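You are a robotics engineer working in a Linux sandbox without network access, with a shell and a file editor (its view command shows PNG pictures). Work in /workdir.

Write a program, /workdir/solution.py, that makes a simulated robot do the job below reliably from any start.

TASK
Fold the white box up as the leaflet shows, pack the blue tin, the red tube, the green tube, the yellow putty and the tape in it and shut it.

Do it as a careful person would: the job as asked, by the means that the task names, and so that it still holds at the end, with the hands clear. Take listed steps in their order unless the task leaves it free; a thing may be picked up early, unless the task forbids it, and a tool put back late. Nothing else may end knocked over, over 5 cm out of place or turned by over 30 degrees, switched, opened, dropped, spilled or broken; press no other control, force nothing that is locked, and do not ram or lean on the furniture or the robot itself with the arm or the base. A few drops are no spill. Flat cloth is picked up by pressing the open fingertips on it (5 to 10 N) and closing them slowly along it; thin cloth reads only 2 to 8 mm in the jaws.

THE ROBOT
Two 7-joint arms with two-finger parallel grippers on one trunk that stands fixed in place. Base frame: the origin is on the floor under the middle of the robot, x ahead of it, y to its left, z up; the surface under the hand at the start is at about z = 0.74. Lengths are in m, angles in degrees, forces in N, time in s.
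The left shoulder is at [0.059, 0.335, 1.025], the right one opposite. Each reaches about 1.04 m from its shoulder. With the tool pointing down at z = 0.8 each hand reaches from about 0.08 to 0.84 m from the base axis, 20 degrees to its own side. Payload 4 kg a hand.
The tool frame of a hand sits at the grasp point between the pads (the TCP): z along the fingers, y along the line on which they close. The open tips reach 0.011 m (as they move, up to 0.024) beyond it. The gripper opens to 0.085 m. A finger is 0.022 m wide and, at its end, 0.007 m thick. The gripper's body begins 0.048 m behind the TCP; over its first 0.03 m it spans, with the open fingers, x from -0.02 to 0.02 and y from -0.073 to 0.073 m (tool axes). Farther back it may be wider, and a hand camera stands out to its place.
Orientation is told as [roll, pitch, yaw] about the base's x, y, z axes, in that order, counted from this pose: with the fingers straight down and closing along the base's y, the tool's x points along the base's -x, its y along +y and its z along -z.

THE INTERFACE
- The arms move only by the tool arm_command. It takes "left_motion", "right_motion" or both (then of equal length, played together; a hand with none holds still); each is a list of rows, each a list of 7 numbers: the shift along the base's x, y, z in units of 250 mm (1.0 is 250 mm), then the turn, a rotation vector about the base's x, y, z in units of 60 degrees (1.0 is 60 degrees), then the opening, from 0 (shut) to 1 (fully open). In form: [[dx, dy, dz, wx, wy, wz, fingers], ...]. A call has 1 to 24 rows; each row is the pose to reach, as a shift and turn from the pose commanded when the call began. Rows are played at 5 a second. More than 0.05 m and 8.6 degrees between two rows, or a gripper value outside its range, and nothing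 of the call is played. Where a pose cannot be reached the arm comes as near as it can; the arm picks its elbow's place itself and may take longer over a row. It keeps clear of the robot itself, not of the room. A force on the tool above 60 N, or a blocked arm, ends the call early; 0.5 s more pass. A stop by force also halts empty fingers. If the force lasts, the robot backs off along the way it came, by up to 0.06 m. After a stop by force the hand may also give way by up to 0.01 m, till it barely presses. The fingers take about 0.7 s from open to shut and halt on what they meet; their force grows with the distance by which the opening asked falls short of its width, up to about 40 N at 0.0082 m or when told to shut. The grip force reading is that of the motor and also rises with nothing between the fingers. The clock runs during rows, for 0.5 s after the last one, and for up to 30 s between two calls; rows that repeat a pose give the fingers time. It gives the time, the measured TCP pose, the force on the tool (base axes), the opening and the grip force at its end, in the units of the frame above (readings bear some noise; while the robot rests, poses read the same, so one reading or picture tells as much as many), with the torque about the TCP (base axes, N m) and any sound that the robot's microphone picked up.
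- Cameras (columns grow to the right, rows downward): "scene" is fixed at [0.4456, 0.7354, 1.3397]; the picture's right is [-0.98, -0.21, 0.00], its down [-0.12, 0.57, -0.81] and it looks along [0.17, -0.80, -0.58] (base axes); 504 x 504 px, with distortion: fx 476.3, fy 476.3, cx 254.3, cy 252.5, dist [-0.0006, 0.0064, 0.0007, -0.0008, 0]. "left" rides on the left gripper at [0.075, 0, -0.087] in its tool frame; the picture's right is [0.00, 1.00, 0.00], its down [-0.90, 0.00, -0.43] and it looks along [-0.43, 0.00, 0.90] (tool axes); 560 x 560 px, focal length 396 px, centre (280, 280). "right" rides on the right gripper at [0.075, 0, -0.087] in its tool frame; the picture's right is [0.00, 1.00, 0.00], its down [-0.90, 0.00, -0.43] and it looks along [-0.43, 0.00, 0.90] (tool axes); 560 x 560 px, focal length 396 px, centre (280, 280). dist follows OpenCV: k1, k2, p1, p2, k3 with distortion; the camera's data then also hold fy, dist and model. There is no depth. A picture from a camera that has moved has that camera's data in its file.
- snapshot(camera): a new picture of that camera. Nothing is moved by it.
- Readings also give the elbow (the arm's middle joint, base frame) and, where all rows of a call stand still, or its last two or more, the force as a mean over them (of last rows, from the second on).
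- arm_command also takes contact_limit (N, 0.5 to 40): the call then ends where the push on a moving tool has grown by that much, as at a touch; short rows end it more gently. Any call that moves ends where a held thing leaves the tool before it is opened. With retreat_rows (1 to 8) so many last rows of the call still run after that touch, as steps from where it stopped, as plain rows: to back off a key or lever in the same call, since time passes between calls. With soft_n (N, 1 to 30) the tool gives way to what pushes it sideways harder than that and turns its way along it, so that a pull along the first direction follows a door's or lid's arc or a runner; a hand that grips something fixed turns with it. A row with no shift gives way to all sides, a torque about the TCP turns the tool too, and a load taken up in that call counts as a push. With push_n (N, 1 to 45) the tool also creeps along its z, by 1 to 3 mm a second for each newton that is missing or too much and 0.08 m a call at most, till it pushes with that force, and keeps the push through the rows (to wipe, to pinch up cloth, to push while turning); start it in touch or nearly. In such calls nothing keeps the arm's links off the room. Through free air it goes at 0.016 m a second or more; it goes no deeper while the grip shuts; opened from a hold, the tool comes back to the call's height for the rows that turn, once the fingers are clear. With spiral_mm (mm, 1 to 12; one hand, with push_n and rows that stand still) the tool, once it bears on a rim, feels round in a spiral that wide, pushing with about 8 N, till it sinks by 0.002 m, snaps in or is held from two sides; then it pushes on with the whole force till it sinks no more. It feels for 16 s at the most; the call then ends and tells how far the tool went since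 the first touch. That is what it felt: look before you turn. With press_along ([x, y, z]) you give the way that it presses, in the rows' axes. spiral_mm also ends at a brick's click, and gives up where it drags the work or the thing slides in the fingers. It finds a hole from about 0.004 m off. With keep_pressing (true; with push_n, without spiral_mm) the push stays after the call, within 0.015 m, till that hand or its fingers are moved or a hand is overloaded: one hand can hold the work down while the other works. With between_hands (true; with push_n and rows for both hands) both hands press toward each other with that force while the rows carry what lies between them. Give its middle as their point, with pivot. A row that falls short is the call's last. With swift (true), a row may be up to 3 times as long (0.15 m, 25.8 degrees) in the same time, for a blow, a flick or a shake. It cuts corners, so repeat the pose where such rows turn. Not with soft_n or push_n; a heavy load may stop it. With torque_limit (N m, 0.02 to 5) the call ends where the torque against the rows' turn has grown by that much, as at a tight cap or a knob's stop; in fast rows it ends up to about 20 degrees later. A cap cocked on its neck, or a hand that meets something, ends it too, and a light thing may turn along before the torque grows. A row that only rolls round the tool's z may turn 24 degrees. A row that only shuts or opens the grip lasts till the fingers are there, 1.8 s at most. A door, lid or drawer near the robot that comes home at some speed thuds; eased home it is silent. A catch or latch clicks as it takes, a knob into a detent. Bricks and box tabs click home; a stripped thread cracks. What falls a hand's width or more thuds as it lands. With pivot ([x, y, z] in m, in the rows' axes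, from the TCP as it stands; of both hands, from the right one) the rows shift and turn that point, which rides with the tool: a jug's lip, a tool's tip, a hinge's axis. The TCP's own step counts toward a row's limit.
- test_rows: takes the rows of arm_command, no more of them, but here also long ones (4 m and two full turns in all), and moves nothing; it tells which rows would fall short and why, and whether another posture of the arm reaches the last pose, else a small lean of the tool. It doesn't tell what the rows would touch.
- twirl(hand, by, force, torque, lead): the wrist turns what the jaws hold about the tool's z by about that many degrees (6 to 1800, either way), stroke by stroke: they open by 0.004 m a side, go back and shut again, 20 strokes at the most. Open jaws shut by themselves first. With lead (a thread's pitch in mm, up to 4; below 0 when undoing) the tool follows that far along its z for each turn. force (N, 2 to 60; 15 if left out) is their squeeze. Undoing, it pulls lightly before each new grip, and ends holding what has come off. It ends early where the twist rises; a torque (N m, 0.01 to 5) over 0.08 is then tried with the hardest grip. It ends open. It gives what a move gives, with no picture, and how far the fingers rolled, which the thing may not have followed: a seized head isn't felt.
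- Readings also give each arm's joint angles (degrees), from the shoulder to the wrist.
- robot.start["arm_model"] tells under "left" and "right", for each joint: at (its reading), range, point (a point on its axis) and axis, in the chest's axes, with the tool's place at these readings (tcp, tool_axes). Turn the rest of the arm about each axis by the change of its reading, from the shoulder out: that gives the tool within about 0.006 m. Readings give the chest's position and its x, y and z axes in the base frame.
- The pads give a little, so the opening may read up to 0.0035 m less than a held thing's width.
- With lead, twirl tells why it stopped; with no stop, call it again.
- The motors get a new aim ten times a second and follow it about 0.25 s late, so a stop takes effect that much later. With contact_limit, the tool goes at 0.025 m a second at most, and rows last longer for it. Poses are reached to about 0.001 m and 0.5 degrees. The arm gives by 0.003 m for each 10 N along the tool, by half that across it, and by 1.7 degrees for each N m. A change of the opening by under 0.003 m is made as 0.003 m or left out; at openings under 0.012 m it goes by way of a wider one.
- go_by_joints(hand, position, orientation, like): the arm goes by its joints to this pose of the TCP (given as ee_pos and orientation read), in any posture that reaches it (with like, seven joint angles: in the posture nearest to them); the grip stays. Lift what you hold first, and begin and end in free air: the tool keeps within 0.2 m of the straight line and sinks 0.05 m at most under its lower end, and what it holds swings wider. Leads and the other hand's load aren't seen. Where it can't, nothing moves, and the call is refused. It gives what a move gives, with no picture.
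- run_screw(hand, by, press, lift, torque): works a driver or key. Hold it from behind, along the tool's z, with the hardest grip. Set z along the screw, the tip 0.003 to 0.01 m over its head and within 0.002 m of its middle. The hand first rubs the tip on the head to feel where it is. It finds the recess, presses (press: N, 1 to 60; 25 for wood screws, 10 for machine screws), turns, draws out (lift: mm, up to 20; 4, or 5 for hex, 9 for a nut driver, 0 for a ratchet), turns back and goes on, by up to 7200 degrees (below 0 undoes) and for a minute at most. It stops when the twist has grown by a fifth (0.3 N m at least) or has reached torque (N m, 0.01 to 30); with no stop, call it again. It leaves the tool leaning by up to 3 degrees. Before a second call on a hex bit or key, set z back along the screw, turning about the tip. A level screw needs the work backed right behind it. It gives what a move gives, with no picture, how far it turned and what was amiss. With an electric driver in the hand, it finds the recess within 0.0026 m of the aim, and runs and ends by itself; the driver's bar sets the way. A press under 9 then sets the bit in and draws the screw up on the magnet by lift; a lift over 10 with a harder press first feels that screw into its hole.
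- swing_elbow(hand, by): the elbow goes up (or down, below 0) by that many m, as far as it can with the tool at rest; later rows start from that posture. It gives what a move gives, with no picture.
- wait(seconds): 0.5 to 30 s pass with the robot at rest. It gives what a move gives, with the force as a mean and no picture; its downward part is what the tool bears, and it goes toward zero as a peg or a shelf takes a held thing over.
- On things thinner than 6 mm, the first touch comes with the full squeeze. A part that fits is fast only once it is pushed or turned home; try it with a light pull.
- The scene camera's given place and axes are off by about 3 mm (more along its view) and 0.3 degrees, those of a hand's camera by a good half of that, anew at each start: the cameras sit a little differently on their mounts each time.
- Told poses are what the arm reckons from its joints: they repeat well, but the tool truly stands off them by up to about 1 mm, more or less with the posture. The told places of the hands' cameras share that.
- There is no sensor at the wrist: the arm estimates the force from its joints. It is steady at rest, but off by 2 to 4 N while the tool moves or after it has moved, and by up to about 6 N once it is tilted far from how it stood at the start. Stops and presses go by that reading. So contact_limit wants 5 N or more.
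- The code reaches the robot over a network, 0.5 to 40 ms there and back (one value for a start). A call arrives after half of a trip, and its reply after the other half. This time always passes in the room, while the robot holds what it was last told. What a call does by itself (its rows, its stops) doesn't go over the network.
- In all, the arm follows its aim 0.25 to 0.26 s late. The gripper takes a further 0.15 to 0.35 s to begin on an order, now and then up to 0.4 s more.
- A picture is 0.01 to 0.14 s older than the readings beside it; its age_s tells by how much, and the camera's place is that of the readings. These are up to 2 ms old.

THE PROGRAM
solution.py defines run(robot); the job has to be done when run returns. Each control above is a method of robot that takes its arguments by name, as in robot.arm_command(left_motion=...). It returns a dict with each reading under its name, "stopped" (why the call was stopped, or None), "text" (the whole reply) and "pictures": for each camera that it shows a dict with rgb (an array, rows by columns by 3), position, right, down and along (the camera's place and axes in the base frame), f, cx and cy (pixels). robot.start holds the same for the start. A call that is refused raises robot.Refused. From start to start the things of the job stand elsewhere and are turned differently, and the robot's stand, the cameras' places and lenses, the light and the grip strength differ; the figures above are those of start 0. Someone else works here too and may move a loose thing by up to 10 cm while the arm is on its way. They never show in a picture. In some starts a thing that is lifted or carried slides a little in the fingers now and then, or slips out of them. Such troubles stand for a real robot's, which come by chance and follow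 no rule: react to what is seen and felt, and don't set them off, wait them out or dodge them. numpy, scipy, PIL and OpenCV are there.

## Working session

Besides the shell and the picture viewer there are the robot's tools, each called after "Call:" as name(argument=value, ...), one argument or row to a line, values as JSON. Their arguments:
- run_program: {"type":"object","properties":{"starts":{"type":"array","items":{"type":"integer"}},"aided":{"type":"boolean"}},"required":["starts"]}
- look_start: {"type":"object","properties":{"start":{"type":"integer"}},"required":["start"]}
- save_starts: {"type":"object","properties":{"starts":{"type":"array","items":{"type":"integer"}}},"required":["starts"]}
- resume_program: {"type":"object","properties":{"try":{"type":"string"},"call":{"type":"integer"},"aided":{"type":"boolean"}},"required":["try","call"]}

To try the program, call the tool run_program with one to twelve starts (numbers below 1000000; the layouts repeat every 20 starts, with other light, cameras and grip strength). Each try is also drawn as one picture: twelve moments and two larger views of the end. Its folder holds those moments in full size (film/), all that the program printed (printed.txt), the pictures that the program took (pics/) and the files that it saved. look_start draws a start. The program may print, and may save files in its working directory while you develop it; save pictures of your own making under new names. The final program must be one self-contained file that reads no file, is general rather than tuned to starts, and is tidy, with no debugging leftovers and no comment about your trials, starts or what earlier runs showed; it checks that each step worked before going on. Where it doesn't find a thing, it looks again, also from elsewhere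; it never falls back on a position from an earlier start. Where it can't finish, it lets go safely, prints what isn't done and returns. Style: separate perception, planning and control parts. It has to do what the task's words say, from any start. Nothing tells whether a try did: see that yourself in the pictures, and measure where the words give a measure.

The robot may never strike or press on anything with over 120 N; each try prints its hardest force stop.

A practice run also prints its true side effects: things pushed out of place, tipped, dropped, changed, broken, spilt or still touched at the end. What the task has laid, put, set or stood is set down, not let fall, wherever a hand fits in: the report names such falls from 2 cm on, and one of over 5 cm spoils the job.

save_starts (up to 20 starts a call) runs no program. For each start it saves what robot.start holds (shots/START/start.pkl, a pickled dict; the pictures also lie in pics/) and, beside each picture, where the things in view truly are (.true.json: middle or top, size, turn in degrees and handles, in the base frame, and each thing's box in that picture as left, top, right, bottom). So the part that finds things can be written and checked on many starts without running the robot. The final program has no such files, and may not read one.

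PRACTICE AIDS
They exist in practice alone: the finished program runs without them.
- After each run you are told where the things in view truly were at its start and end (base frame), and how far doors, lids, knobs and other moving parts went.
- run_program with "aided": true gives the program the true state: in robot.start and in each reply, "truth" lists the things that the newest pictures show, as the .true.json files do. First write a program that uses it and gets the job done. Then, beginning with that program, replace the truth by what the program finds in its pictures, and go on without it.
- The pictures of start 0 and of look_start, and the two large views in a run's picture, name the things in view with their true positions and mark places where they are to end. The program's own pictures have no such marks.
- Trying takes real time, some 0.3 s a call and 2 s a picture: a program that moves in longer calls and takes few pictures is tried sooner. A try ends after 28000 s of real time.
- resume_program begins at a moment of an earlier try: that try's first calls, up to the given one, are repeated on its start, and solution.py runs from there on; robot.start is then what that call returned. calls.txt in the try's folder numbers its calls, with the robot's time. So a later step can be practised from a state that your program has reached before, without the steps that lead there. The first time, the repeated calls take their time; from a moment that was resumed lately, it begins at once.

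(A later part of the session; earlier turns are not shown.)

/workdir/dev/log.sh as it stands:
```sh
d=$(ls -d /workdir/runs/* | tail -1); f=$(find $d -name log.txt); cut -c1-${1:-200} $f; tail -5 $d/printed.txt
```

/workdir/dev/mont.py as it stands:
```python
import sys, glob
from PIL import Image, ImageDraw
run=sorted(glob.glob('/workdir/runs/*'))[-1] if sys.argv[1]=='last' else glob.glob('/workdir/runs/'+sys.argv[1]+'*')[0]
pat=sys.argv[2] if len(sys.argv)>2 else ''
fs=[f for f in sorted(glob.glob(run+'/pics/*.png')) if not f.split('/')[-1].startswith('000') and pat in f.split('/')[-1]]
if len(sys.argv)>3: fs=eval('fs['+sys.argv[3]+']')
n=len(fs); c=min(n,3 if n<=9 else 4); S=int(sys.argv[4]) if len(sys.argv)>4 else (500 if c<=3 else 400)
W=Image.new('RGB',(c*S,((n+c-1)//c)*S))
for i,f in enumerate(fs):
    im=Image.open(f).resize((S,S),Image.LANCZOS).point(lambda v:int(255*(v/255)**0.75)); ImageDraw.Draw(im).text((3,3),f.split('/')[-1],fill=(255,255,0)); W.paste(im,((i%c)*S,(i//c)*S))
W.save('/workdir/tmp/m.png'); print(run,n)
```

```bash
cd /workdir && cat src/00_head.py src/10_geometry.py src/30_planning.py
```

```text
"""Fold the white box, pack five things in it and shut it."""
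import re
from typing import NamedTuple

import cv2
import numpy as np
from scipy.spatial.transform import Rotation


# ======================================================================================
# Geometry.  Lengths are in mm and angles in degrees; z is the height over the table.
# ======================================================================================

TABLE_Z = 740.0
CARD = 1.5
HANDS = ('left', 'right')
UP = np.array([0.0, 0.0, 1.0])
FULL_OPENING = 85.0
TIP_REACH = 24.0


def unit(vector):
    vector = np.asarray(vector, float)
    return vector / np.linalg.norm(vector)


def turn(axis, angle):
    return Rotation.from_rotvec(unit(axis) * np.radians(angle)).as_matrix()


def heading(angle):
    return np.array([np.cos(np.radians(angle)), np.sin(np.radians(angle))])


def wrapped(angle, period=360.0):
    return (angle + period / 2) % period - period / 2


class Pose(NamedTuple):
    """A hand: the place of its shut fingertips, its yaw, the way its body leans, its opening."""
    x: float
    y: float
    z: float
    yaw: float = 0.0
    lean_x: float = 0.0
    lean_y: float = 0.0
    opening: float = 0.0

    @property
    def tip(self):
        return np.array(self[:3])

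    @property
    def axes(self):
        lean = Rotation.from_rotvec([-self.lean_y, self.lean_x, 0.0], degrees=True).as_matrix()
        return lean @ turn(UP, self.yaw) @ np.diag([-1.0, 1.0, -1.0])

    def at(self, tip):
        return Pose(*tip, *self[3:])

    def shifted(self, shift):
        return self.at(self.tip + shift)

    def raised(self, z):
        return self._replace(z=z)

    def opened(self, opening):
        return self._replace(opening=opening)


def tip_setback(opening):
    """How far the fingertips draw back as the jaws open."""
    return 56.9 - np.sqrt(57.15 ** 2 - (opening / 2 - 5.7) ** 2)


def finger_points(pose):
    """Points on the edges of both fingers, measured from the pose's tip."""
    section = [(0.0, s) for s in range(0, 40, 2)] + [(4.5, 0.0)] + [(11.5, s) for s in range(6, 40, 2)]
    local = [(x, side * (pose.opening / 2 + y), -s - tip_setback(pose.opening))
             for y, s in section for x in (-11.0, 11.0) for side in (-1, 1)]
    return np.array(local) @ pose.axes.T


class Panel(NamedTuple):
    """A stiff piece of the blank, in the flat blank's own frame (u across, v toward the lid)."""
    parent: str
    hinge: tuple
    outward: tuple
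    outline: list


def _strip(v0, v1, half0, half1=None):
    half1 = half1 or half0
    return [(-half0, v0), (half0, v0), (half1, v1), (-half1, v1)]


def _panels():
    panels = {
        'base': Panel('', (0, 0), (0, 0), _strip(-75.7, 75.8, 81.2)),
        'front wall': Panel('base', (0, -75.7), (0, -1), _strip(-75.7, -124.1, 82.0)),
        'wall top': Panel('front wall', (0, -124.1), (0, -1), _strip(-124.1, -130.0, 80.0)),
        'inner wall': Panel('wall top', (0, -130.0), (0, -1), _strip(-130.0, -178.0, 78.5, 76.0)),
        'back wall': Panel('base', (0, 75.8), (0, 1), _strip(75.8, 124.3, 82.0)),
        'lid': Panel('back wall', (0, 124.3), (0, 1), _strip(124.3, 266.6, 77.1)),
        'flap': Panel('lid', (0, 266.6), (0, 1), _strip(266.6, 307.0, 71.0, 61.0)),
    }
    for name, s in (('near', 1), ('far', -1)):
        def sided(points):
            return [(s * u, v) for u, v in points]
        panels[name + ' side'] = Panel('base', (s * 81.2, 0), (s, 0), sided(
            [(81.2, -72.7), (130, -72.7), (130, 72.7), (81.2, 72.7)]))
        panels[name + ' front ear'] = Panel(name + ' side', (s * 106, -72.7), (0, -1), sided(
            [(83.5, -72.7), (128, -72.7), (128, -113.7), (118, -132.7), (83.5, -132.7)]))
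        panels[name + ' back ear'] = Panel(name + ' side', (s * 106, 72.7), (0, 1), sided(
            [(83.5, 72.7), (128, 72.7), (128, 108), (118, 127), (83.5, 127)]))
        panels[name + ' wing'] = Panel('lid', (s * 77.1, 195), (s, 0), sided(
            [(77.1, 130), (89, 134), (102, 146), (112, 161), (118, 174), (118, 244), (77.1, 259.5)]))
    return panels


PANELS = _panels()


class Box:
    """Where the box lies and how far each of its creases is folded."""

    def __init__(self, x, y, yaw, folds=None):
        self.x, self.y, self.yaw = x, y, yaw
        self.folds = {name: 0.0 for name in PANELS if name != 'base'} | (folds or {})

    def folded(self, folds):
        return Box(self.x, self.y, self.yaw, self.folds | folds)

    def frame(self, name='base'):
        """Rotation and shift that take a panel's flat (u, v, 0) to its place in the room."""
        if name == 'base':
            return turn(UP, self.yaw), np.array([self.x, self.y, CARD / 2])
        panel = PANELS[name]
        rotation, shift = self.frame(panel.parent)
        hinge = np.array([*panel.hinge, 0.0])
        fold = turn(np.cross([*panel.outward, 0.0], UP), self.folds[name])
        return rotation @ fold, shift + rotation @ (hinge - fold @ hinge)

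    def point(self, u, v, name='base'):
        rotation, shift = self.frame(name)
        return rotation @ [u, v, 0.0] + shift

    def outline(self, name):
        rotation, shift = self.frame(name)
        return np.array(PANELS[name].outline) @ rotation[:, :2].T + shift

    def way(self, u, v):
        return turn(UP, self.yaw) @ [u, v, 0.0]

    def local(self, point):
        return turn(UP, -self.yaw) @ (np.asarray(point) - [self.x, self.y, 0.0])

    def pose(self, u, v, z, yaw=0.0, lean=(0.0, 0.0), opening=0.0):
        """A hand's pose in the box's frame; at yaw 0 the jaws close along v."""
        x, y, _ = self.point(u, v)
        return Pose(x, y, z, yaw + wrapped(self.yaw - 180), *self.way(*lean)[:2], opening)
# ======================================================================================
# Planning
# ======================================================================================

def fold_path(box, name, place, hand, depth, first, last, floor=1.5, end=None, scoop=False):
    """Poses in which the fingers push a panel round its crease, from one angle to another.

    place is a point (u, v) on the crease, and end the outermost panel that goes along.  The
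    fingers' leading corner runs depth inside the free edge; while that edge is low they
    rise from the floor with it.  With scoop, the pad of the outer finger does the pushing.
    """
    panel = PANELS[name]
    rotation, _ = box.frame(panel.parent)
    hinge, outward, onward = box.point(*place, panel.parent), rotation @ [*panel.outward, 0.0], rotation @ UP
    plane = np.array([outward, onward])
    edge = max((box.outline(end or name) - hinge) @ plane.T, key=np.linalg.norm)
    length = np.linalg.norm(edge)
    points = finger_points(hand)
    if scoop:
        points = points[points @ hand.axes[:, 1] * (hand.axes[:, 1] @ outward) > 0]
    tips = points[points @ hand.axes[:, 2] > -tip_setback(hand.opening) - 0.1]
    lying = onward[2] > 0.5
    corner = (tips[np.argmin(tips @ outward)] if lying else tips.mean(axis=0)) @ plane.T @ plane
    poses = []
    for angle in steps(first, last, 350 / length):
        cos, sin = heading(angle)
        along, ahead = outward * cos + onward * sin, onward * cos - outward * sin
        on_panel = (points - corner) @ along <= depth - 2
        lead = ((points - corner) @ ahead)[on_panel].max() + CARD / 2
        tip = hinge + along * (length - depth) - ahead * lead - corner
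        risen = 0.7 * max(length * sin - edge[1], 0.0) if lying and floor > 0 and angle < 60 else 0.0
        low = floor + risen - tip[2] - points[:, 2].min()
        poses.append(hand.at(tip + hand.axes[:, 2] * max(low, 0.0) / hand.axes[2, 2]))
    return poses


def outside(box, name, pose, margin=6.0):
    """The pose moved away from the panel, so that the fingers can sink past its edge."""
    panel = PANELS[name]
    rotation, _ = box.frame(panel.parent)
    away = rotation @ [*panel.outward, 0.0]
    if name.endswith('ear'):
        away = -rotation @ UP
    away = unit(away * [1, 1, 0])
    overlap = (box.outline(name) @ away).max() - ((finger_points(pose) + pose.tip) @ away).min()
    return pose.shifted(away * max(overlap + margin, 0.0))


def tip_path(box, name, grip, hand, angles):
    """Poses in which a leaning finger lifts the near side's edge (at v = grip) round a flap's crease."""
    panel = PANELS[name]
    hinge = box.point(*panel.hinge)
    axis = np.cross(UP, box.way(*panel.outward))
    edge = box.point(130.0, grip)
    poses = []
    for angle in angles:
        tilt = turn(axis, angle)
        touch = hinge + tilt @ (edge - hinge)
        inward = hand.axes[:, 0] * -np.sign(hand.axes[:, 0] @ box.way(1, 0))
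        poses.append(hand.at(touch - inward * 11.0 + hand.axes[:, 2] * 20.0))
    return poses


def straddle(box, z, lean, opening, yaw):
    """Jaws astride the front wall, the tip of the outer one against it at height z."""
    pose = box.pose(0, -77.5, z, yaw, (-4, lean), opening)
    inward = pose.axes[:, 1] * np.sign(pose.axes[:, 1] @ box.way(0, 1))
    return pose.shifted(inward * opening / 2 + pose.axes[:, 2] * tip_setback(opening))


def steps(first, last, size=8.0):
    return np.linspace(first, last, int(np.ceil(abs(last - first) / size)) + 1)
```

```bash
cd /workdir && cat src/40_control.py src/50_job.py dev/harness.py dev/e2.py
```

```text
# ======================================================================================
# Control
# ======================================================================================

FAST, STEADY, SLOW = 40.0, 12.0, 5.0
ARM_STIFFNESS = 2.7


class Trouble(Exception):
    """A step did not work."""


class Arms:
    """Moves the hands.  With mirror set, left and right are swapped for all callers."""

    def __init__(self, robot):
        self.robot = robot
        self.reply = robot.start
        self.flip = np.ones(3)
        self.heard = ''
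        self.carrying = False
        self.aim = {hand: self.measured(hand) for hand in HANDS}

    def mirror(self):
        self.flip = self.flip * [1, -1, 1]
        self.aim = {hand: Pose(p.x, -p.y, p.z, -p.yaw, p.lean_x, -p.lean_y, p.opening)
                    for hand, p in zip(HANDS, (self.aim['right'], self.aim['left']))}

    def _real(self, hand):
        return hand if self.flip[1] > 0 else HANDS[1 - HANDS.index(hand)]

    def _reading(self, hand, name):
        return np.array(self.reply[f'{self._real(hand)}_{name}'])

    def force(self, hand):
        return self._reading(hand, 'contact_force') * self.flip

    def width(self, hand):
        return float(self._reading(hand, 'width')) * 1000

    def measured(self, hand):
        spin = Rotation.from_euler('xyz', self._reading(hand, 'orientation'), degrees=True).as_matrix()
        spin = spin * np.outer(self.flip, self.flip)
        back = spin[:, 2]
        lean = back[:2] / max(np.hypot(*back[:2]), 1e-9) * np.degrees(np.arccos(min(back[2], 1.0)))
        level = Rotation.from_rotvec([lean[1], -lean[0], 0.0], degrees=True).as_matrix() @ spin
        middle = 125 if hand == 'left' else -125
        yaw = middle + wrapped(np.degrees(np.arctan2(level[1, 0], level[0, 0])) - middle)
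        tip = self._reading(hand, 'ee_pos') * self.flip * 1000 - UP * TABLE_Z - back * TIP_REACH
        return Pose(*tip, yaw, *lean, min(self.width(hand), FULL_OPENING))

    def _row(self, hand, pose):
        start = self.aim[hand]
        shift = pose.tip - start.tip - (pose.axes - start.axes)[:, 2] * TIP_REACH
        spin = Rotation.from_matrix(pose.axes @ start.axes.T).as_rotvec(degrees=True)
        return [float(value) for value in (*shift * self.flip / 250, *spin * self.flip * self.flip[1] / 60,
                                           np.clip(pose.opening / FULL_OPENING, 0, 1))]

    def _rows(self, paths, speed):
        """Cuts the hands' paths into rows that are played together."""
        rows, now = [], dict(self.aim)
        for k in range(max(map(len, paths.values()))):
            goal = {hand: path[min(k, len(path) - 1)] for hand, path in paths.items()}
            steps = {hand: np.subtract(goal[hand], now[hand]) for hand in goal}
            count = max(max(np.linalg.norm(s[:3]) / speed, np.linalg.norm(s[3:6]) / min(8.0, speed / 2), 1)
                        for s in steps.values())
            count = int(np.ceil(count - 1e-6))
            rows += [{hand: Pose(*(now[hand] + steps[hand] * i / count)) for hand in goal}
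                     for i in range(1, count + 1)]
            now.update(goal)
        return rows

    def move(self, speed=FAST, **paths):
        """Takes the named hands through their poses, at so many mm a row."""
        paths = {hand: [path] if isinstance(path, Pose) else path for hand, path in paths.items()}
        rows = self._rows(paths, speed)
        while rows:
            count = int(np.ceil(len(rows) / np.ceil(len(rows) / 24)))
            resting = dict(self.aim)
            halted = self._play(rows[:count])
            if halted is None:
                rows = rows[count:]
            else:
                rest = [resting | row for row in rows[halted:]]
                rows = self._rows({hand: [row[hand] for row in rest] for hand in HANDS}, speed)

    def _play(self, rows):
        """One call.  Gives the row to go on from if card merely slid off the fingers."""
        motions = {self._real(hand) + '_motion': [self._row(hand, row[hand]) for row in rows]
                   for hand in rows[0]}
        self.reply = self.robot.arm_command(**motions)
        self.heard += self.reply['text']
        self.aim.update(rows[-1])
        why = self.reply['stopped']
        if why or 'out of reach' in self.reply['text']:
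            for hand in HANDS if why else rows[0]:
                self.aim[hand] = self.measured(hand).opened(self.aim[hand].opening)
            row = re.search(r'row (\d+).*held thing left', why or '')
            if row and not self.carrying:
                return min(int(row.group(1)), len(rows)) - 1
            raise Trouble(why or 'a pose is out of reach')
        return None

    def jaws(self, hand, opening):
        self.move(**{hand: [self.aim[hand].opened(opening)] * 3})

    def raise_elbow(self, hand):
        self.reply = self.robot.swing_elbow(hand=self._real(hand), by=0.15)

    def wait(self, seconds):
        self.reply = self.robot.wait(seconds=seconds)

    def press(self, hand, pose, force, surface=CARD):
        """Sets the fingertips on the surface under the pose and pushes with about that force."""
        touch = pose.raised(surface - finger_points(pose)[:, 2].min())
        self.move(STEADY, **{hand: touch.shifted(UP * 4)})
        free = self.force(hand)[2]
        self.move(3.0, **{hand: touch.shifted(-UP * force / ARM_STIFFNESS)})
        missing = force - (self.force(hand)[2] - free)
        if abs(missing) > 0.25 * force:
            self.move(3.0, **{hand: self.aim[hand].shifted(-UP * np.clip(missing / ARM_STIFFNESS, -5, 5))})


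# ======================================================================================
# The job
# ======================================================================================

OVER = 75.0
HOLD_FORCE = 24.0
AWAY = {'left': 180.0, 'right': -180.0}


class Job:
    """The steps.  They are written for a lid that lies to the robot's right."""

    def __init__(self, arms):
        self.arms = arms
        self.box = None
        self.edge = None

    # ---- small moves

    def lift(self, z=OVER, hands=HANDS):
        self.arms.move(STEADY, **{hand: self.arms.aim[hand].raised(max(z, self.arms.aim[hand].z))
                                  for hand in hands})

    def hover(self, z=OVER, **poses):
        """Up to height z, then across to over the poses."""
        self.lift(z, [hand for hand in poses])
        self.arms.move(**{hand: pose.raised(z) for hand, pose in poses.items()})

    def lean_over_edge(self, hand, pose, z):
        """Leans a hand toward the robot in stages, with the elbow kept up and so away from the trunk."""
        for share in (0.3, 0.7, 1.0):
            self.hover(z, **{hand: pose._replace(lean_x=pose.lean_x * share)})
            self.arms.raise_elbow(hand)

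    def crease(self, hand, name, place, depth, posture, top, dwell=0.0, first=0.0, floor=1.5, back=70.0):
        """Pushes a panel round its crease to the top angle, holds it there and lets it come back."""
        box, arms = self.box, self.arms
        posture = box.pose(0, 0, 0, *posture)
        path = fold_path(box, name, place, posture, depth, first, top, floor)
        start = outside(box, name, path[0])
        if floor < 0:
            self.lean_over_edge(hand, start, OVER)
        else:
            self.hover(**{hand: start})
        arms.move(STEADY, **{hand: [start, start] + path + [path[-1]] * 2})
        show(arms, name)
        if dwell:
            arms.wait(dwell)
        arms.move(STEADY, **{hand: fold_path(box, name, place, posture, depth, top, back, floor)})
        self.lift(hands=[hand])
        self.box = box.folded({name: (0.62 if dwell else 0.55) * min(top, 142) - 5})
        show(arms, '  rest')

    def tip_up(self, holder, hold, lifter, grip, name, angle):
        """Holds a flap down and lifts the rest of the blank by its overhanging edge."""
        box, arms = self.box, self.arms
        posture = box.pose(0, 0, 0, AWAY[lifter], (20, 0))
        path = tip_path(box, name, grip, posture, steps(-2, angle, 3))
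        start = path[0].shifted(box.way(14, 0))
        self.hover(45, **{holder: hold})
        self.lean_over_edge(lifter, start, 45)
        arms.press(holder, hold, HOLD_FORCE)
        arms.move(STEADY, **{lifter: [start, start] + path + [path[-1]] * 2})
        show(arms, 'tip ' + name); snap(arms, 'scene')
        arms.wait(8)
        middle = len(path) // 2
        arms.move(STEADY, **{lifter: path[:middle:-1]})
        eased = np.linspace(arms.aim[holder].z, CARD + 4, middle + 1)
        arms.move(STEADY, **{lifter: path[middle::-1], holder: [arms.aim[holder].raised(z) for z in eased]})
        show(arms, '  down')
        arms.move(STEADY, **{lifter: start, holder: arms.aim[holder].shifted(UP * 15)})
        self.lift(40)
        self.look()
        show(arms, '  rest')

    # ---- steps

    def slide_to_edge(self):
        goal = Box(self.edge + 92, 15, 180)
        spots = {'left': (-20, -30, (-5, -5)), 'right': (-20, 200, (-5, 5))}
        for _ in range(4):
            box = self.box
            if np.hypot(box.x - goal.x, box.y - goal.y) < 5 and abs(wrapped(box.yaw - goal.yaw)) < 1.5:
                return
            poses = {hand: box.pose(u, v, 0, AWAY[hand], lean) for hand, (u, v, lean) in spots.items()}
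            self.hover(40, **poses)
            for hand in HANDS:
                self.arms.press(hand, poses[hand], 8)
            aim = Box(box.x + 1.2 * (goal.x - box.x), box.y + 1.2 * (goal.y - box.y),
                      box.yaw + 1.2 * wrapped(goal.yaw - box.yaw))
            self.arms.move(STEADY, **{hand: aim.pose(u, v, self.arms.aim[hand].z, AWAY[hand], lean)
                                      for hand, (u, v, lean) in spots.items()})
            self.lift(40)
            self.box = Box(goal.x, goal.y, goal.yaw, box.folds)
            self.look()

    def loosen_far(self):
        hold = self.box.pose(-98, 126, 0, -180, (2, 0), FULL_OPENING)
        self.tip_up('right', hold, 'left', 45, 'far side', 58)

    def loosen_flap(self):
        self.tip_up('right', self.box.pose(0, 277, 0, -180, (-10, 0)), 'left', 45, 'flap', 55)

    def loosen_wing(self):
        self.hold('right', -10, 225, (-25, 12))
        self.crease('left', 'near wing', (77.1, 198), 9, (180, (20, 0)), 62, 5, first=-8, floor=-40, back=10)
        self.hover(left=self.box.pose(130, 45, 0, 180, (15, 0)), right=self.arms.aim['right'])
        self.look()

    def loosen_inner(self):
        self.hover(left=self.box.pose(40, -100, 0, 180), right=self.box.pose(0, 200, 0, -180))
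        self.tip_up('left', self.box.pose(0, -141, 0, 180, (-10, 0)), 'right', 30, 'inner wall', 58)

    def hold(self, hand, u, v, lean, force=HOLD_FORCE):
        pose = self.box.pose(u, v, 0, AWAY[hand], lean)
        self.hover(**{hand: pose})
        self.arms.press(hand, pose, force)

    def fold_sides(self):
        self.hold('left', -12, -50, (-22, -12))
        self.crease('right', 'near side', (81.2, 10), 10, (-180, (20, 0)), 147, 30, first=-8, floor=-40)
        self.hover(left=self.box.pose(5, -40, 0, 180, (0, -22)), right=self.box.pose(40, 120, 0, -180, (0, 15)))
        self.hold('left', 5, -40, (0, -22))
        self.crease('right', 'far side', (-81.2, 40), 10, (-180, (-6, 18)), 147, 30)

    def fold_ears(self):
        for side, sign in (('far', -1), ('near', 1)):
            self.sweep_ear('right', side + ' back ear', sign, 5)
        self.hover(left=self.box.pose(0, -120, 0, 180, (-10, -8)), right=self.box.pose(0, 30, 0, -180, (-5, 33)))
        self.hold('right', 0, 30, (-5, 33))
        for side, sign in (('far', -1), ('near', 1)):
            self.sweep_ear('left', side + ' front ear', sign, -3)

    def sweep_ear(self, hand, name, sign, lean):
        self.crease(hand, name, (sign * 96, np.sign(lean) * 72.7), 16, (AWAY[hand], (-2, lean)), 145, 8, first=-12)

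    def fold_front(self):
        box, arms = self.box, self.arms
        scoop = box.pose(0, 0, 0, 180, (0, -33), 44)
        path = fold_path(box, 'front wall', (0, -75.7), scoop, 12, 0, 65, end='inner wall', scoop=True)
        start = path[0].shifted(box.way(0, -12))
        self.hover(left=start)
        arms.move(STEADY, left=[start, start] + path[:5])
        show(arms, 'front 0')
        arms.move(STEADY, left=path[5:])
        show(arms, 'front 1')
        wide = box.pose(0, 0, 0, 180, (-4, -22), 44)
        back = path[len(path) // 3]
        box = box.folded({'front wall': 30})
        path = fold_path(box, 'front wall', (0, -75.7), wide, 22, 25, 97, end='inner wall')
        arms.move(STEADY, left=[back, back.shifted(box.way(0, -50)), path[0].shifted(box.way(0, -15))])
        show(arms, 'front 2')
        arms.move(STEADY, left=path)
        show(arms, 'front 3'); snap(arms, 'scene')
        for z, lean, opening in ((42, -22, 44), (25, -10, 40), (12, 0, 34), (12, 0, 20), (12, 0, 10)):
            arms.move(SLOW, left=[straddle(box, z, lean, opening, 180)] * 2)
            show(arms, 'front 4'); snap(arms, 'scene')
        arms.move(SLOW, left=[straddle(box, 12, 0, 8, 180).opened(0)] * 4)
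        show(arms, 'pinch %.1f' % arms.width('left'))
        arms.jaws('left', 25)
        show(arms, 'open')
        self.lift()
        show(arms, 'rest')
# ---------------- dev harness
import time as _time
from scipy.spatial import cKDTree
from scipy.optimize import least_squares as _lsq
np.set_printoptions(precision=1, suppress=True, linewidth=200)
_log = open('log.txt', 'w')
def print(*a, **k):
    _log.write(' '.join(str(x) for x in a) + '\n'); _log.flush()
TRUTH = {}
def _boxpts(x0, x1, y0, y1, s0, s1, d=8):
    g = np.array(np.meshgrid(*[np.linspace(a, b, int(np.ceil((b - a) / d)) + 1) for a, b in ((x0, x1), (y0, y1), (s0, s1))])).reshape(3, -1).T
    on = np.isin(g[:, 0], (x0, x1)) | np.isin(g[:, 1], (y0, y1)) | np.isin(g[:, 2], (s0, s1))
    return g[on]
def _cyl(r, s0, s1): return np.array([(r * np.cos(a), r * np.sin(a), s) for a in np.linspace(0, 6.28, 32) for s in np.arange(s0, s1, 10.)])
_BODY = np.vstack([_cyl(40, 72, 160), _cyl(46, 160, 385), _boxpts(40, 97, -25, 25, 98, 128), _boxpts(-65, 0, -30, 30, 110, 160), _boxpts(0, 85, -45, 45, 166, 215)])
def hand_points(p):
    w = p.opening; sb = tip_setback(w); pts = [_BODY]
    for s, y, x in [(6 + sb, 11.5 + w / 2, 11), (20 + sb, 11.5 + w / 2, 11), (36 + sb, 14 + w / 2, 11), (50 + sb / 2, 33 + w * .45, 14), (62, 41 + w * .37, 20), (75, 49 + w * .28, 20), (88, 56 + w * .2, 20), (100, 63 + w * .1, 20), (112, 60, 20)]:
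        pts.append(np.array([(a * x, b * y, s) for a in (-1, 0, 1) for b in (-1, 1, -.8, .8)]))
    P = np.vstack(pts) * [1, 1, -1]
    return P @ p.axes.T + p.tip
def hand_gap(a, b): return cKDTree(hand_points(a)).query(hand_points(b))[0].min()
_play0 = Arms._play
def _play(self, rows):
    gaps = [hand_gap(*[r.get(h, self.aim[h]) for h in HANDS]) for r in rows]
    if min(gaps) < 14: print('   ~~ hand gap %.0f at row %d/%d' % (min(gaps), np.argmin(gaps), len(rows)), {h: np.array(p) for h, p in rows[int(np.argmin(gaps))].items()})
    try: return _play0(self, rows)
    finally:
        CALLS[0] += 1
        note(self.reply)
        JLOG.append(({h: [tuple(r[h]) for r in rows] for h in rows[0]}, {h: self._reading(h, 'joint angles') for h in HANDS})); _pickle.dump(JLOG, open('jlog.pkl', 'wb'))
        extra = [l for l in self.reply['text'].split('\n') if not l.startswith(('clock', 'left_', 'right_', 'chest', 'left joints allow', 'right joints allow', 'truth'))]
        if extra: print('   !!', ' / '.join(extra)[:400])
Arms._play = _play
CALLS = [0]; JLOG = []
import pickle as _pickle
def note(r):
    for t in r.get('truth', []) or []: TRUTH[t['name']] = t
def _tname(n, flip):
    a, b = ('right', 'left') if flip > 0 else ('left', 'right')
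    n = n.replace('near', a).replace('far', b).replace(' wing', ' lid wing')
    return 'white box ' + {'flap': 'lid flap'}.get(n, n)
def true_box(arms):
    f = arms.flip; t = TRUTH['white box']
    folds = {n: TRUTH[_tname(n, f[1])]['now'] for n in PANELS if _tname(n, f[1]) in TRUTH}
    c = np.array(t['centre']) * f * 1000
    yaw = t['yaw'] if f[1] > 0 else 180 - t['yaw']
    b = Box(c[0], c[1], yaw % 360, folds)
    if t['tilt'] < 1:
        def res(q):
            bb = Box(*q, folds); out = [q[0] - c[0], q[1] - c[1]]
            for n in folds:
                tt = TRUTH[_tname(n, f[1])]; P = PANELS[n]
                d = np.array(tt['pivot']) * f * 1000 - UP * TABLE_Z - bb.point(*P.hinge, P.parent)
                if 'ear' in n or 'wing' in n:
                    ax = np.array(tt['axis']) * f; d = d - ax * (d @ ax)
                out += list(d[:2])
            return out
        b = Box(*_lsq(res, [b.x, b.y, b.yaw], loss='soft_l1').x, folds)
    b.tilt = t['tilt']
    return b
def snap(arms, cam):
    r = arms.robot.snapshot(camera=cam if cam == 'scene' else arms._real(cam)); note(r); CALLS[0] += 1
def _abbr(n): return {'front wall': 'FRONT', 'back wall': 'BACK', 'wall top': 'TOP', 'inner wall': 'INNER'}.get(n) or (''.join(w[0] for w in n.split()).upper() if ' ' in n else n.upper())
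def show(arms, tag=''):
    b = true_box(arms)
    print('%-14s' % tag, ' '.join('%s%s F%s' % (h[0].upper(), b.local(arms.measured(h).tip).round(), (turn(UP, -b.yaw) @ arms.force(h)).round()) for h in HANDS).replace('. ', ' ').replace('.]', ']').replace('  ', ' ').replace('  ', ' '),
          ' '.join('%s=%.0f' % (_abbr(n), a) for n, a in b.folds.items() if abs(a) > 0.9), 'box %.1f %.1f %.1f/%g' % (b.x, b.y, b.yaw, b.tilt), 't=%.0f' % arms.reply['clock'])
    return b
def begin(robot):
    note(robot.start); arms = Arms(robot)
    for h in HANDS:
        if arms.aim[h].opening < 2.5: arms.aim[h] = arms.aim[h].opened(0.0)
    JLOG.append(({}, {h: arms._reading(h, 'joint angles') for h in HANDS}))
    return arms
def aided_job(robot, edge=250.8):
    Job.look = lambda self, *a, **k: setattr(self, 'box', true_box(self.arms))
    job = Job(begin(robot)); job.edge = edge; job.look(); show(job.arms, 'begin')
    return job
def stages(job, names):
    for n in names.split():
        print('==', n, 'call', CALLS[0])
        try: getattr(job, n)()
        except Trouble as e: print('TROUBLE', e); show(job.arms); break
    print('== end call', CALLS[0])
def run(robot):
    job = aided_job(robot)
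    job.hold('right', 0, 30, (-5, 33))
    stages(job, 'look fold_front')
    snap(job.arms, 'scene')
```

Call:
resume_program(
  try="022_start9",
  call=169,
  aided=true,
)

```text
start 9: the program ran to its end; ended at 423 s after 26 calls; force stops 0; side effects: kit box inner is still touched; picture: runs/023_start9/film.png
truly, at the start (base frame, m): white box middle [0.435, 0.039, 0.741], turned -179.0 degrees; blue tin middle [0.528, 0.34, 0.749], turned 142.0 degrees; white box inside top [0.435, 0.037, 0.742], turned -179.0 degrees; red tube middle [0.368, 0.287, 0.748], turned 13.0 degrees; green tube middle [0.438, -0.324, 0.748], turned 13.0 degrees; yellow putty middle [0.602, -0.139, 0.748], turned 39.0 degrees; tape middle [0.603, -0.275, 0.749], turned 103.0 degrees; white box left lid wing middle [0.535, -0.158, 0.741], turned to 0.0 degrees (shut 90.0, open 0.0); white box lid middle [0.439, -0.157, 0.741], turned to 0.0 degrees (shut 90.0, open 0.0); white box lid flap middle [0.441, -0.248, 0.741], turned to 0.0 degrees (shut 90.0, open 0.0); white box left back ear middle [0.542, -0.059, 0.741], turned to 0.0 degrees (shut 90.0, open 0.0); white box inner wall middle [0.432, 0.192, 0.741], turned to -0.0 degrees (shut 90.0, open 0.0); white box back wall middle [0.437, -0.061, 0.741], turned to -0.0 degrees (shut 90.0, open 0.0); white box left front ear middle [0.539, 0.142, 0.741], turned to -0.0 degrees (shut 90.0, open 0.0); white box wall top middle [0.433, 0.166, 0.741], turned to -0.0 degrees (shut 90.0, open 0.0); white box front wall middle [0.433, 0.139, 0.741], turned to -0.0 degrees (shut 90.0, open 0.0)
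truly, at the end (base frame, m): white box middle [0.362, -0.021, 0.741], turned 179.0 degrees; blue tin middle [0.528, 0.34, 0.749], turned 142.0 degrees; white box inside top [0.362, -0.022, 0.742], turned 179.0 degrees; red tube middle [0.368, 0.287, 0.748], turned 13.0 degrees; yellow putty middle [0.602, -0.139, 0.748], turned 39.0 degrees; tape middle [0.603, -0.275, 0.749], turned 103.0 degrees; white box inner wall middle [0.363, 0.069, 0.811], turned to 44.5 degrees (shut 90.0, open 0.0); white box wall top middle [0.364, 0.078, 0.787], turned to 9.1 degrees (shut 90.0, open 0.0); white box front wall middle [0.363, 0.066, 0.763], turned to 62.2 degrees (shut 90.0, open 0.0); white box left front ear middle [0.419, 0.054, 0.769], turned to 84.1 degrees (shut 90.0, open 0.0); white box right front ear middle [0.307, 0.055, 0.769], turned to 84.9 degrees (shut 90.0, open 0.0); white box left side middle [0.447, -0.023, 0.765], turned to 81.6 degrees (shut 90.0, open 0.0); white box left back ear middle [0.419, -0.098, 0.769], turned to 82.3 degrees (shut 90.0, open 0.0); white box right side middle [0.277, -0.019, 0.765], turned to 81.5 degrees (shut 90.0, open 0.0); white box right back ear middle [0.302, -0.095, 0.769], turned to 83.8 degrees (shut 90.0, open 0.0); white box back wall middle [0.36, -0.121, 0.741], turned to 0.0 degrees (shut 90.0, open 0.0)
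truly, parts that move: white box left lid wing turns from 90 (shut) to 0 (open) degrees: 0 at the start, 0 to 52.2 on the way, 22.2 at the end; white box lid turns from 90 (shut) to 0 (open) degrees: 0 at the start, -0.6 to 2.5 on the way, -0 at the end; white box lid flap turns from 90 (shut) to 0 (open) degrees: 0 at the start, 0 to 54.4 on the way, 16.2 at the end; white box left back ear turns from 90 (shut) to 0 (open) degrees: 0 at the start, -18 to 140 on the way, 82.3 at the end; white box inner wall turns from 90 (shut) to 0 (open) degrees: -0 at the start, -0 to 74.5 on the way, 44.5 at the end; white box back wall turns from 90 (shut) to 0 (open) degrees: -0 at the start, -2 to 1.2 on the way, 0 at the end; white box left front ear turns from 90 (shut) to 0 (open) degrees: -0 at the start, -18.1 to 140.4 on the way, 84.1 at the end; white box wall top turns from 90 (shut) to 0 (open) degrees: -0 at the start, -4.1 to 24.6 on the way, 9.1 at the end
```

```bash
cd /workdir && dev/log.sh 260; python3 dev/mont.py last scene "-6:" 450
```

```text
begin          L[ 52 -100 75] F[-1 0 -1] R[-0 30 3] F[ 4 3 24] TOP=-1 INNER=15 NS=82 NFE=84 NBE=84 FS=82 FBE=82 box 364.3 16.1 178.9/0 t=380
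== look call 4
== fold_front call 4
front 0        L[ -0 -145 23] F[-1 -1 -2] R[ 1 30 3] F[ 6 7 41] FRONT=3 TOP=2 INNER=21 NS=82 NFE=84 NBE=84 FS=82 FFE=83 FBE=82 box 364.2 16.0 178.9/0 t=391
front 1        L[ -0 -94 92] F[ 1 -2 -1] R[ 0 30 3] F[ 6 6 40] FRONT=46 TOP=9 INNER=33 NS=82 NFE=84 NBE=84 FS=82 FFE=83 FBE=82 box 364.2 16.1 179.0/0 t=394
front 2        L[ -1 -203 10] F[-1 1 1] R[ 1 30 3] F[ 6 6 40] FRONT=19 TOP=1 INNER=20 NS=82 NFE=84 NBE=84 FS=82 FFE=83 FBE=82 box 364.5 16.2 178.9/0 t=398
front 3        L[ -0 -93 69] F[-0 -2 1] R[ 0 30 3] F[ 5 6 40] FRONT=83 TOP=7 INNER=28 NS=82 NFE=88 NBE=84 FS=82 FFE=88 FBE=82 box 364.5 16.1 178.9/0 t=403
front 4        L[ 0 -55 49] F[ 1 -2 3] R[ 0 30 3] F[ 5 6 40] FRONT=106 TOP=20 INNER=41 NS=82 NFE=137 NBE=84 FS=73 FFE=137 FBE=82 box 364.4 16.3 178.9/0 t=406
front 4        L[ -2 -54 32] F[-2 1 10] R[ 0 30 3] F[ 5 5 40] FRONT=100 TOP=25 INNER=46 NS=82 NFE=127 NBE=84 FS=74 FFE=127 FBE=82 box 364.4 16.5 178.9/0 t=408
front 4        L[ -3 -57 29] F[ 3 -6 38] R[ 0 30 3] F[ 5 5 39] FRONT=101 TOP=22 INNER=50 NS=82 NFE=130 NBE=84 FS=75 FFE=130 FBE=82 box 364.5 16.3 178.8/0 t=410
front 4        L[ -3 -58 28] F[ 3 7 33] R[ 0 30 3] F[ 5 5 39] FRONT=101 TOP=17 INNER=56 NS=82 NFE=130 NBE=84 FS=75 FFE=130 FBE=82 box 364.5 16.5 178.9/0 t=411
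front 4        L[ -3 -63 24] F[-0 8 23] R[ 0 30 3] F[ 5 5 40] FRONT=95 TOP=21 INNER=68 NS=82 NFE=128 NBE=84 FS=81 FFE=127 FBE=82 box 364.7 16.5 179.0/0 t=412
pinch 38.1     L[ -3 -63 24] F[-1 8 22] R[ 0 30 3] F[ 5 4 39] FRONT=94 TOP=20 INNER=70 NS=82 NFE=127 NBE=84 FS=82 FFE=126 FBE=82 box 364.8 16.6 179.0/0 t=413
open           L[ -3 -67 26] F[-1 -2 3] R[ 0 30 3] F[ 5 5 40] FRONT=90 TOP=20 INNER=74 NS=82 NFE=91 NBE=84 FS=82 FFE=91 FBE=82 box 364.9 16.7 179.2/0 t=420
   !! stopped in row 7 (left hand): the held thing left the tool; the commanded pose is now the measured one
rest           L[ -2 -110 75] F[ 0 -1 -0] R[-2 -6 74] F[ 2 -1 -2] FRONT=62 TOP=9 INNER=44 NS=82 NFE=85 NBE=84 FS=82 FFE=84 FBE=82 box 361.7 -21.0 178.9/0 t=423
== end call 25
/workdir/runs/023_start9 6
```

View /workdir/tmp/m.png

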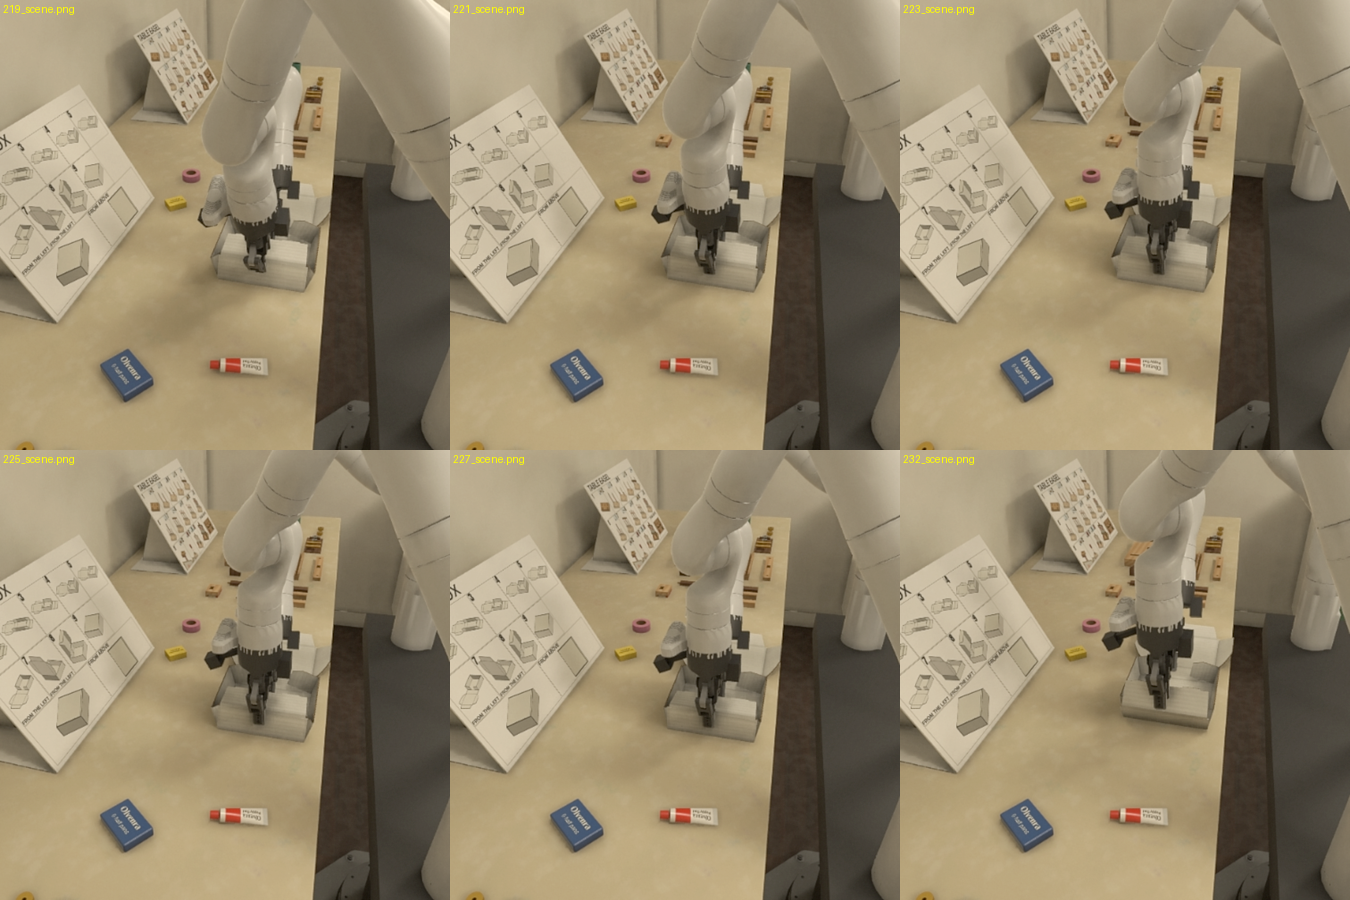

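```bash
cd /workdir && python3 - <<'E'
from PIL import Image
import glob
fs=sorted(glob.glob('runs/023_start9/pics/*scene.png'))[-6:]
W=Image.new('RGB',(1500,1000))
for i,f in enumerate(fs):
    im=Image.open(f).crop((220,200,390,370)).resize((500,500),Image.LANCZOS)
    W.paste(im,(i%3*500,i//3*500))
W.save('tmp/m.png')
E
```

```text
(no output)
```

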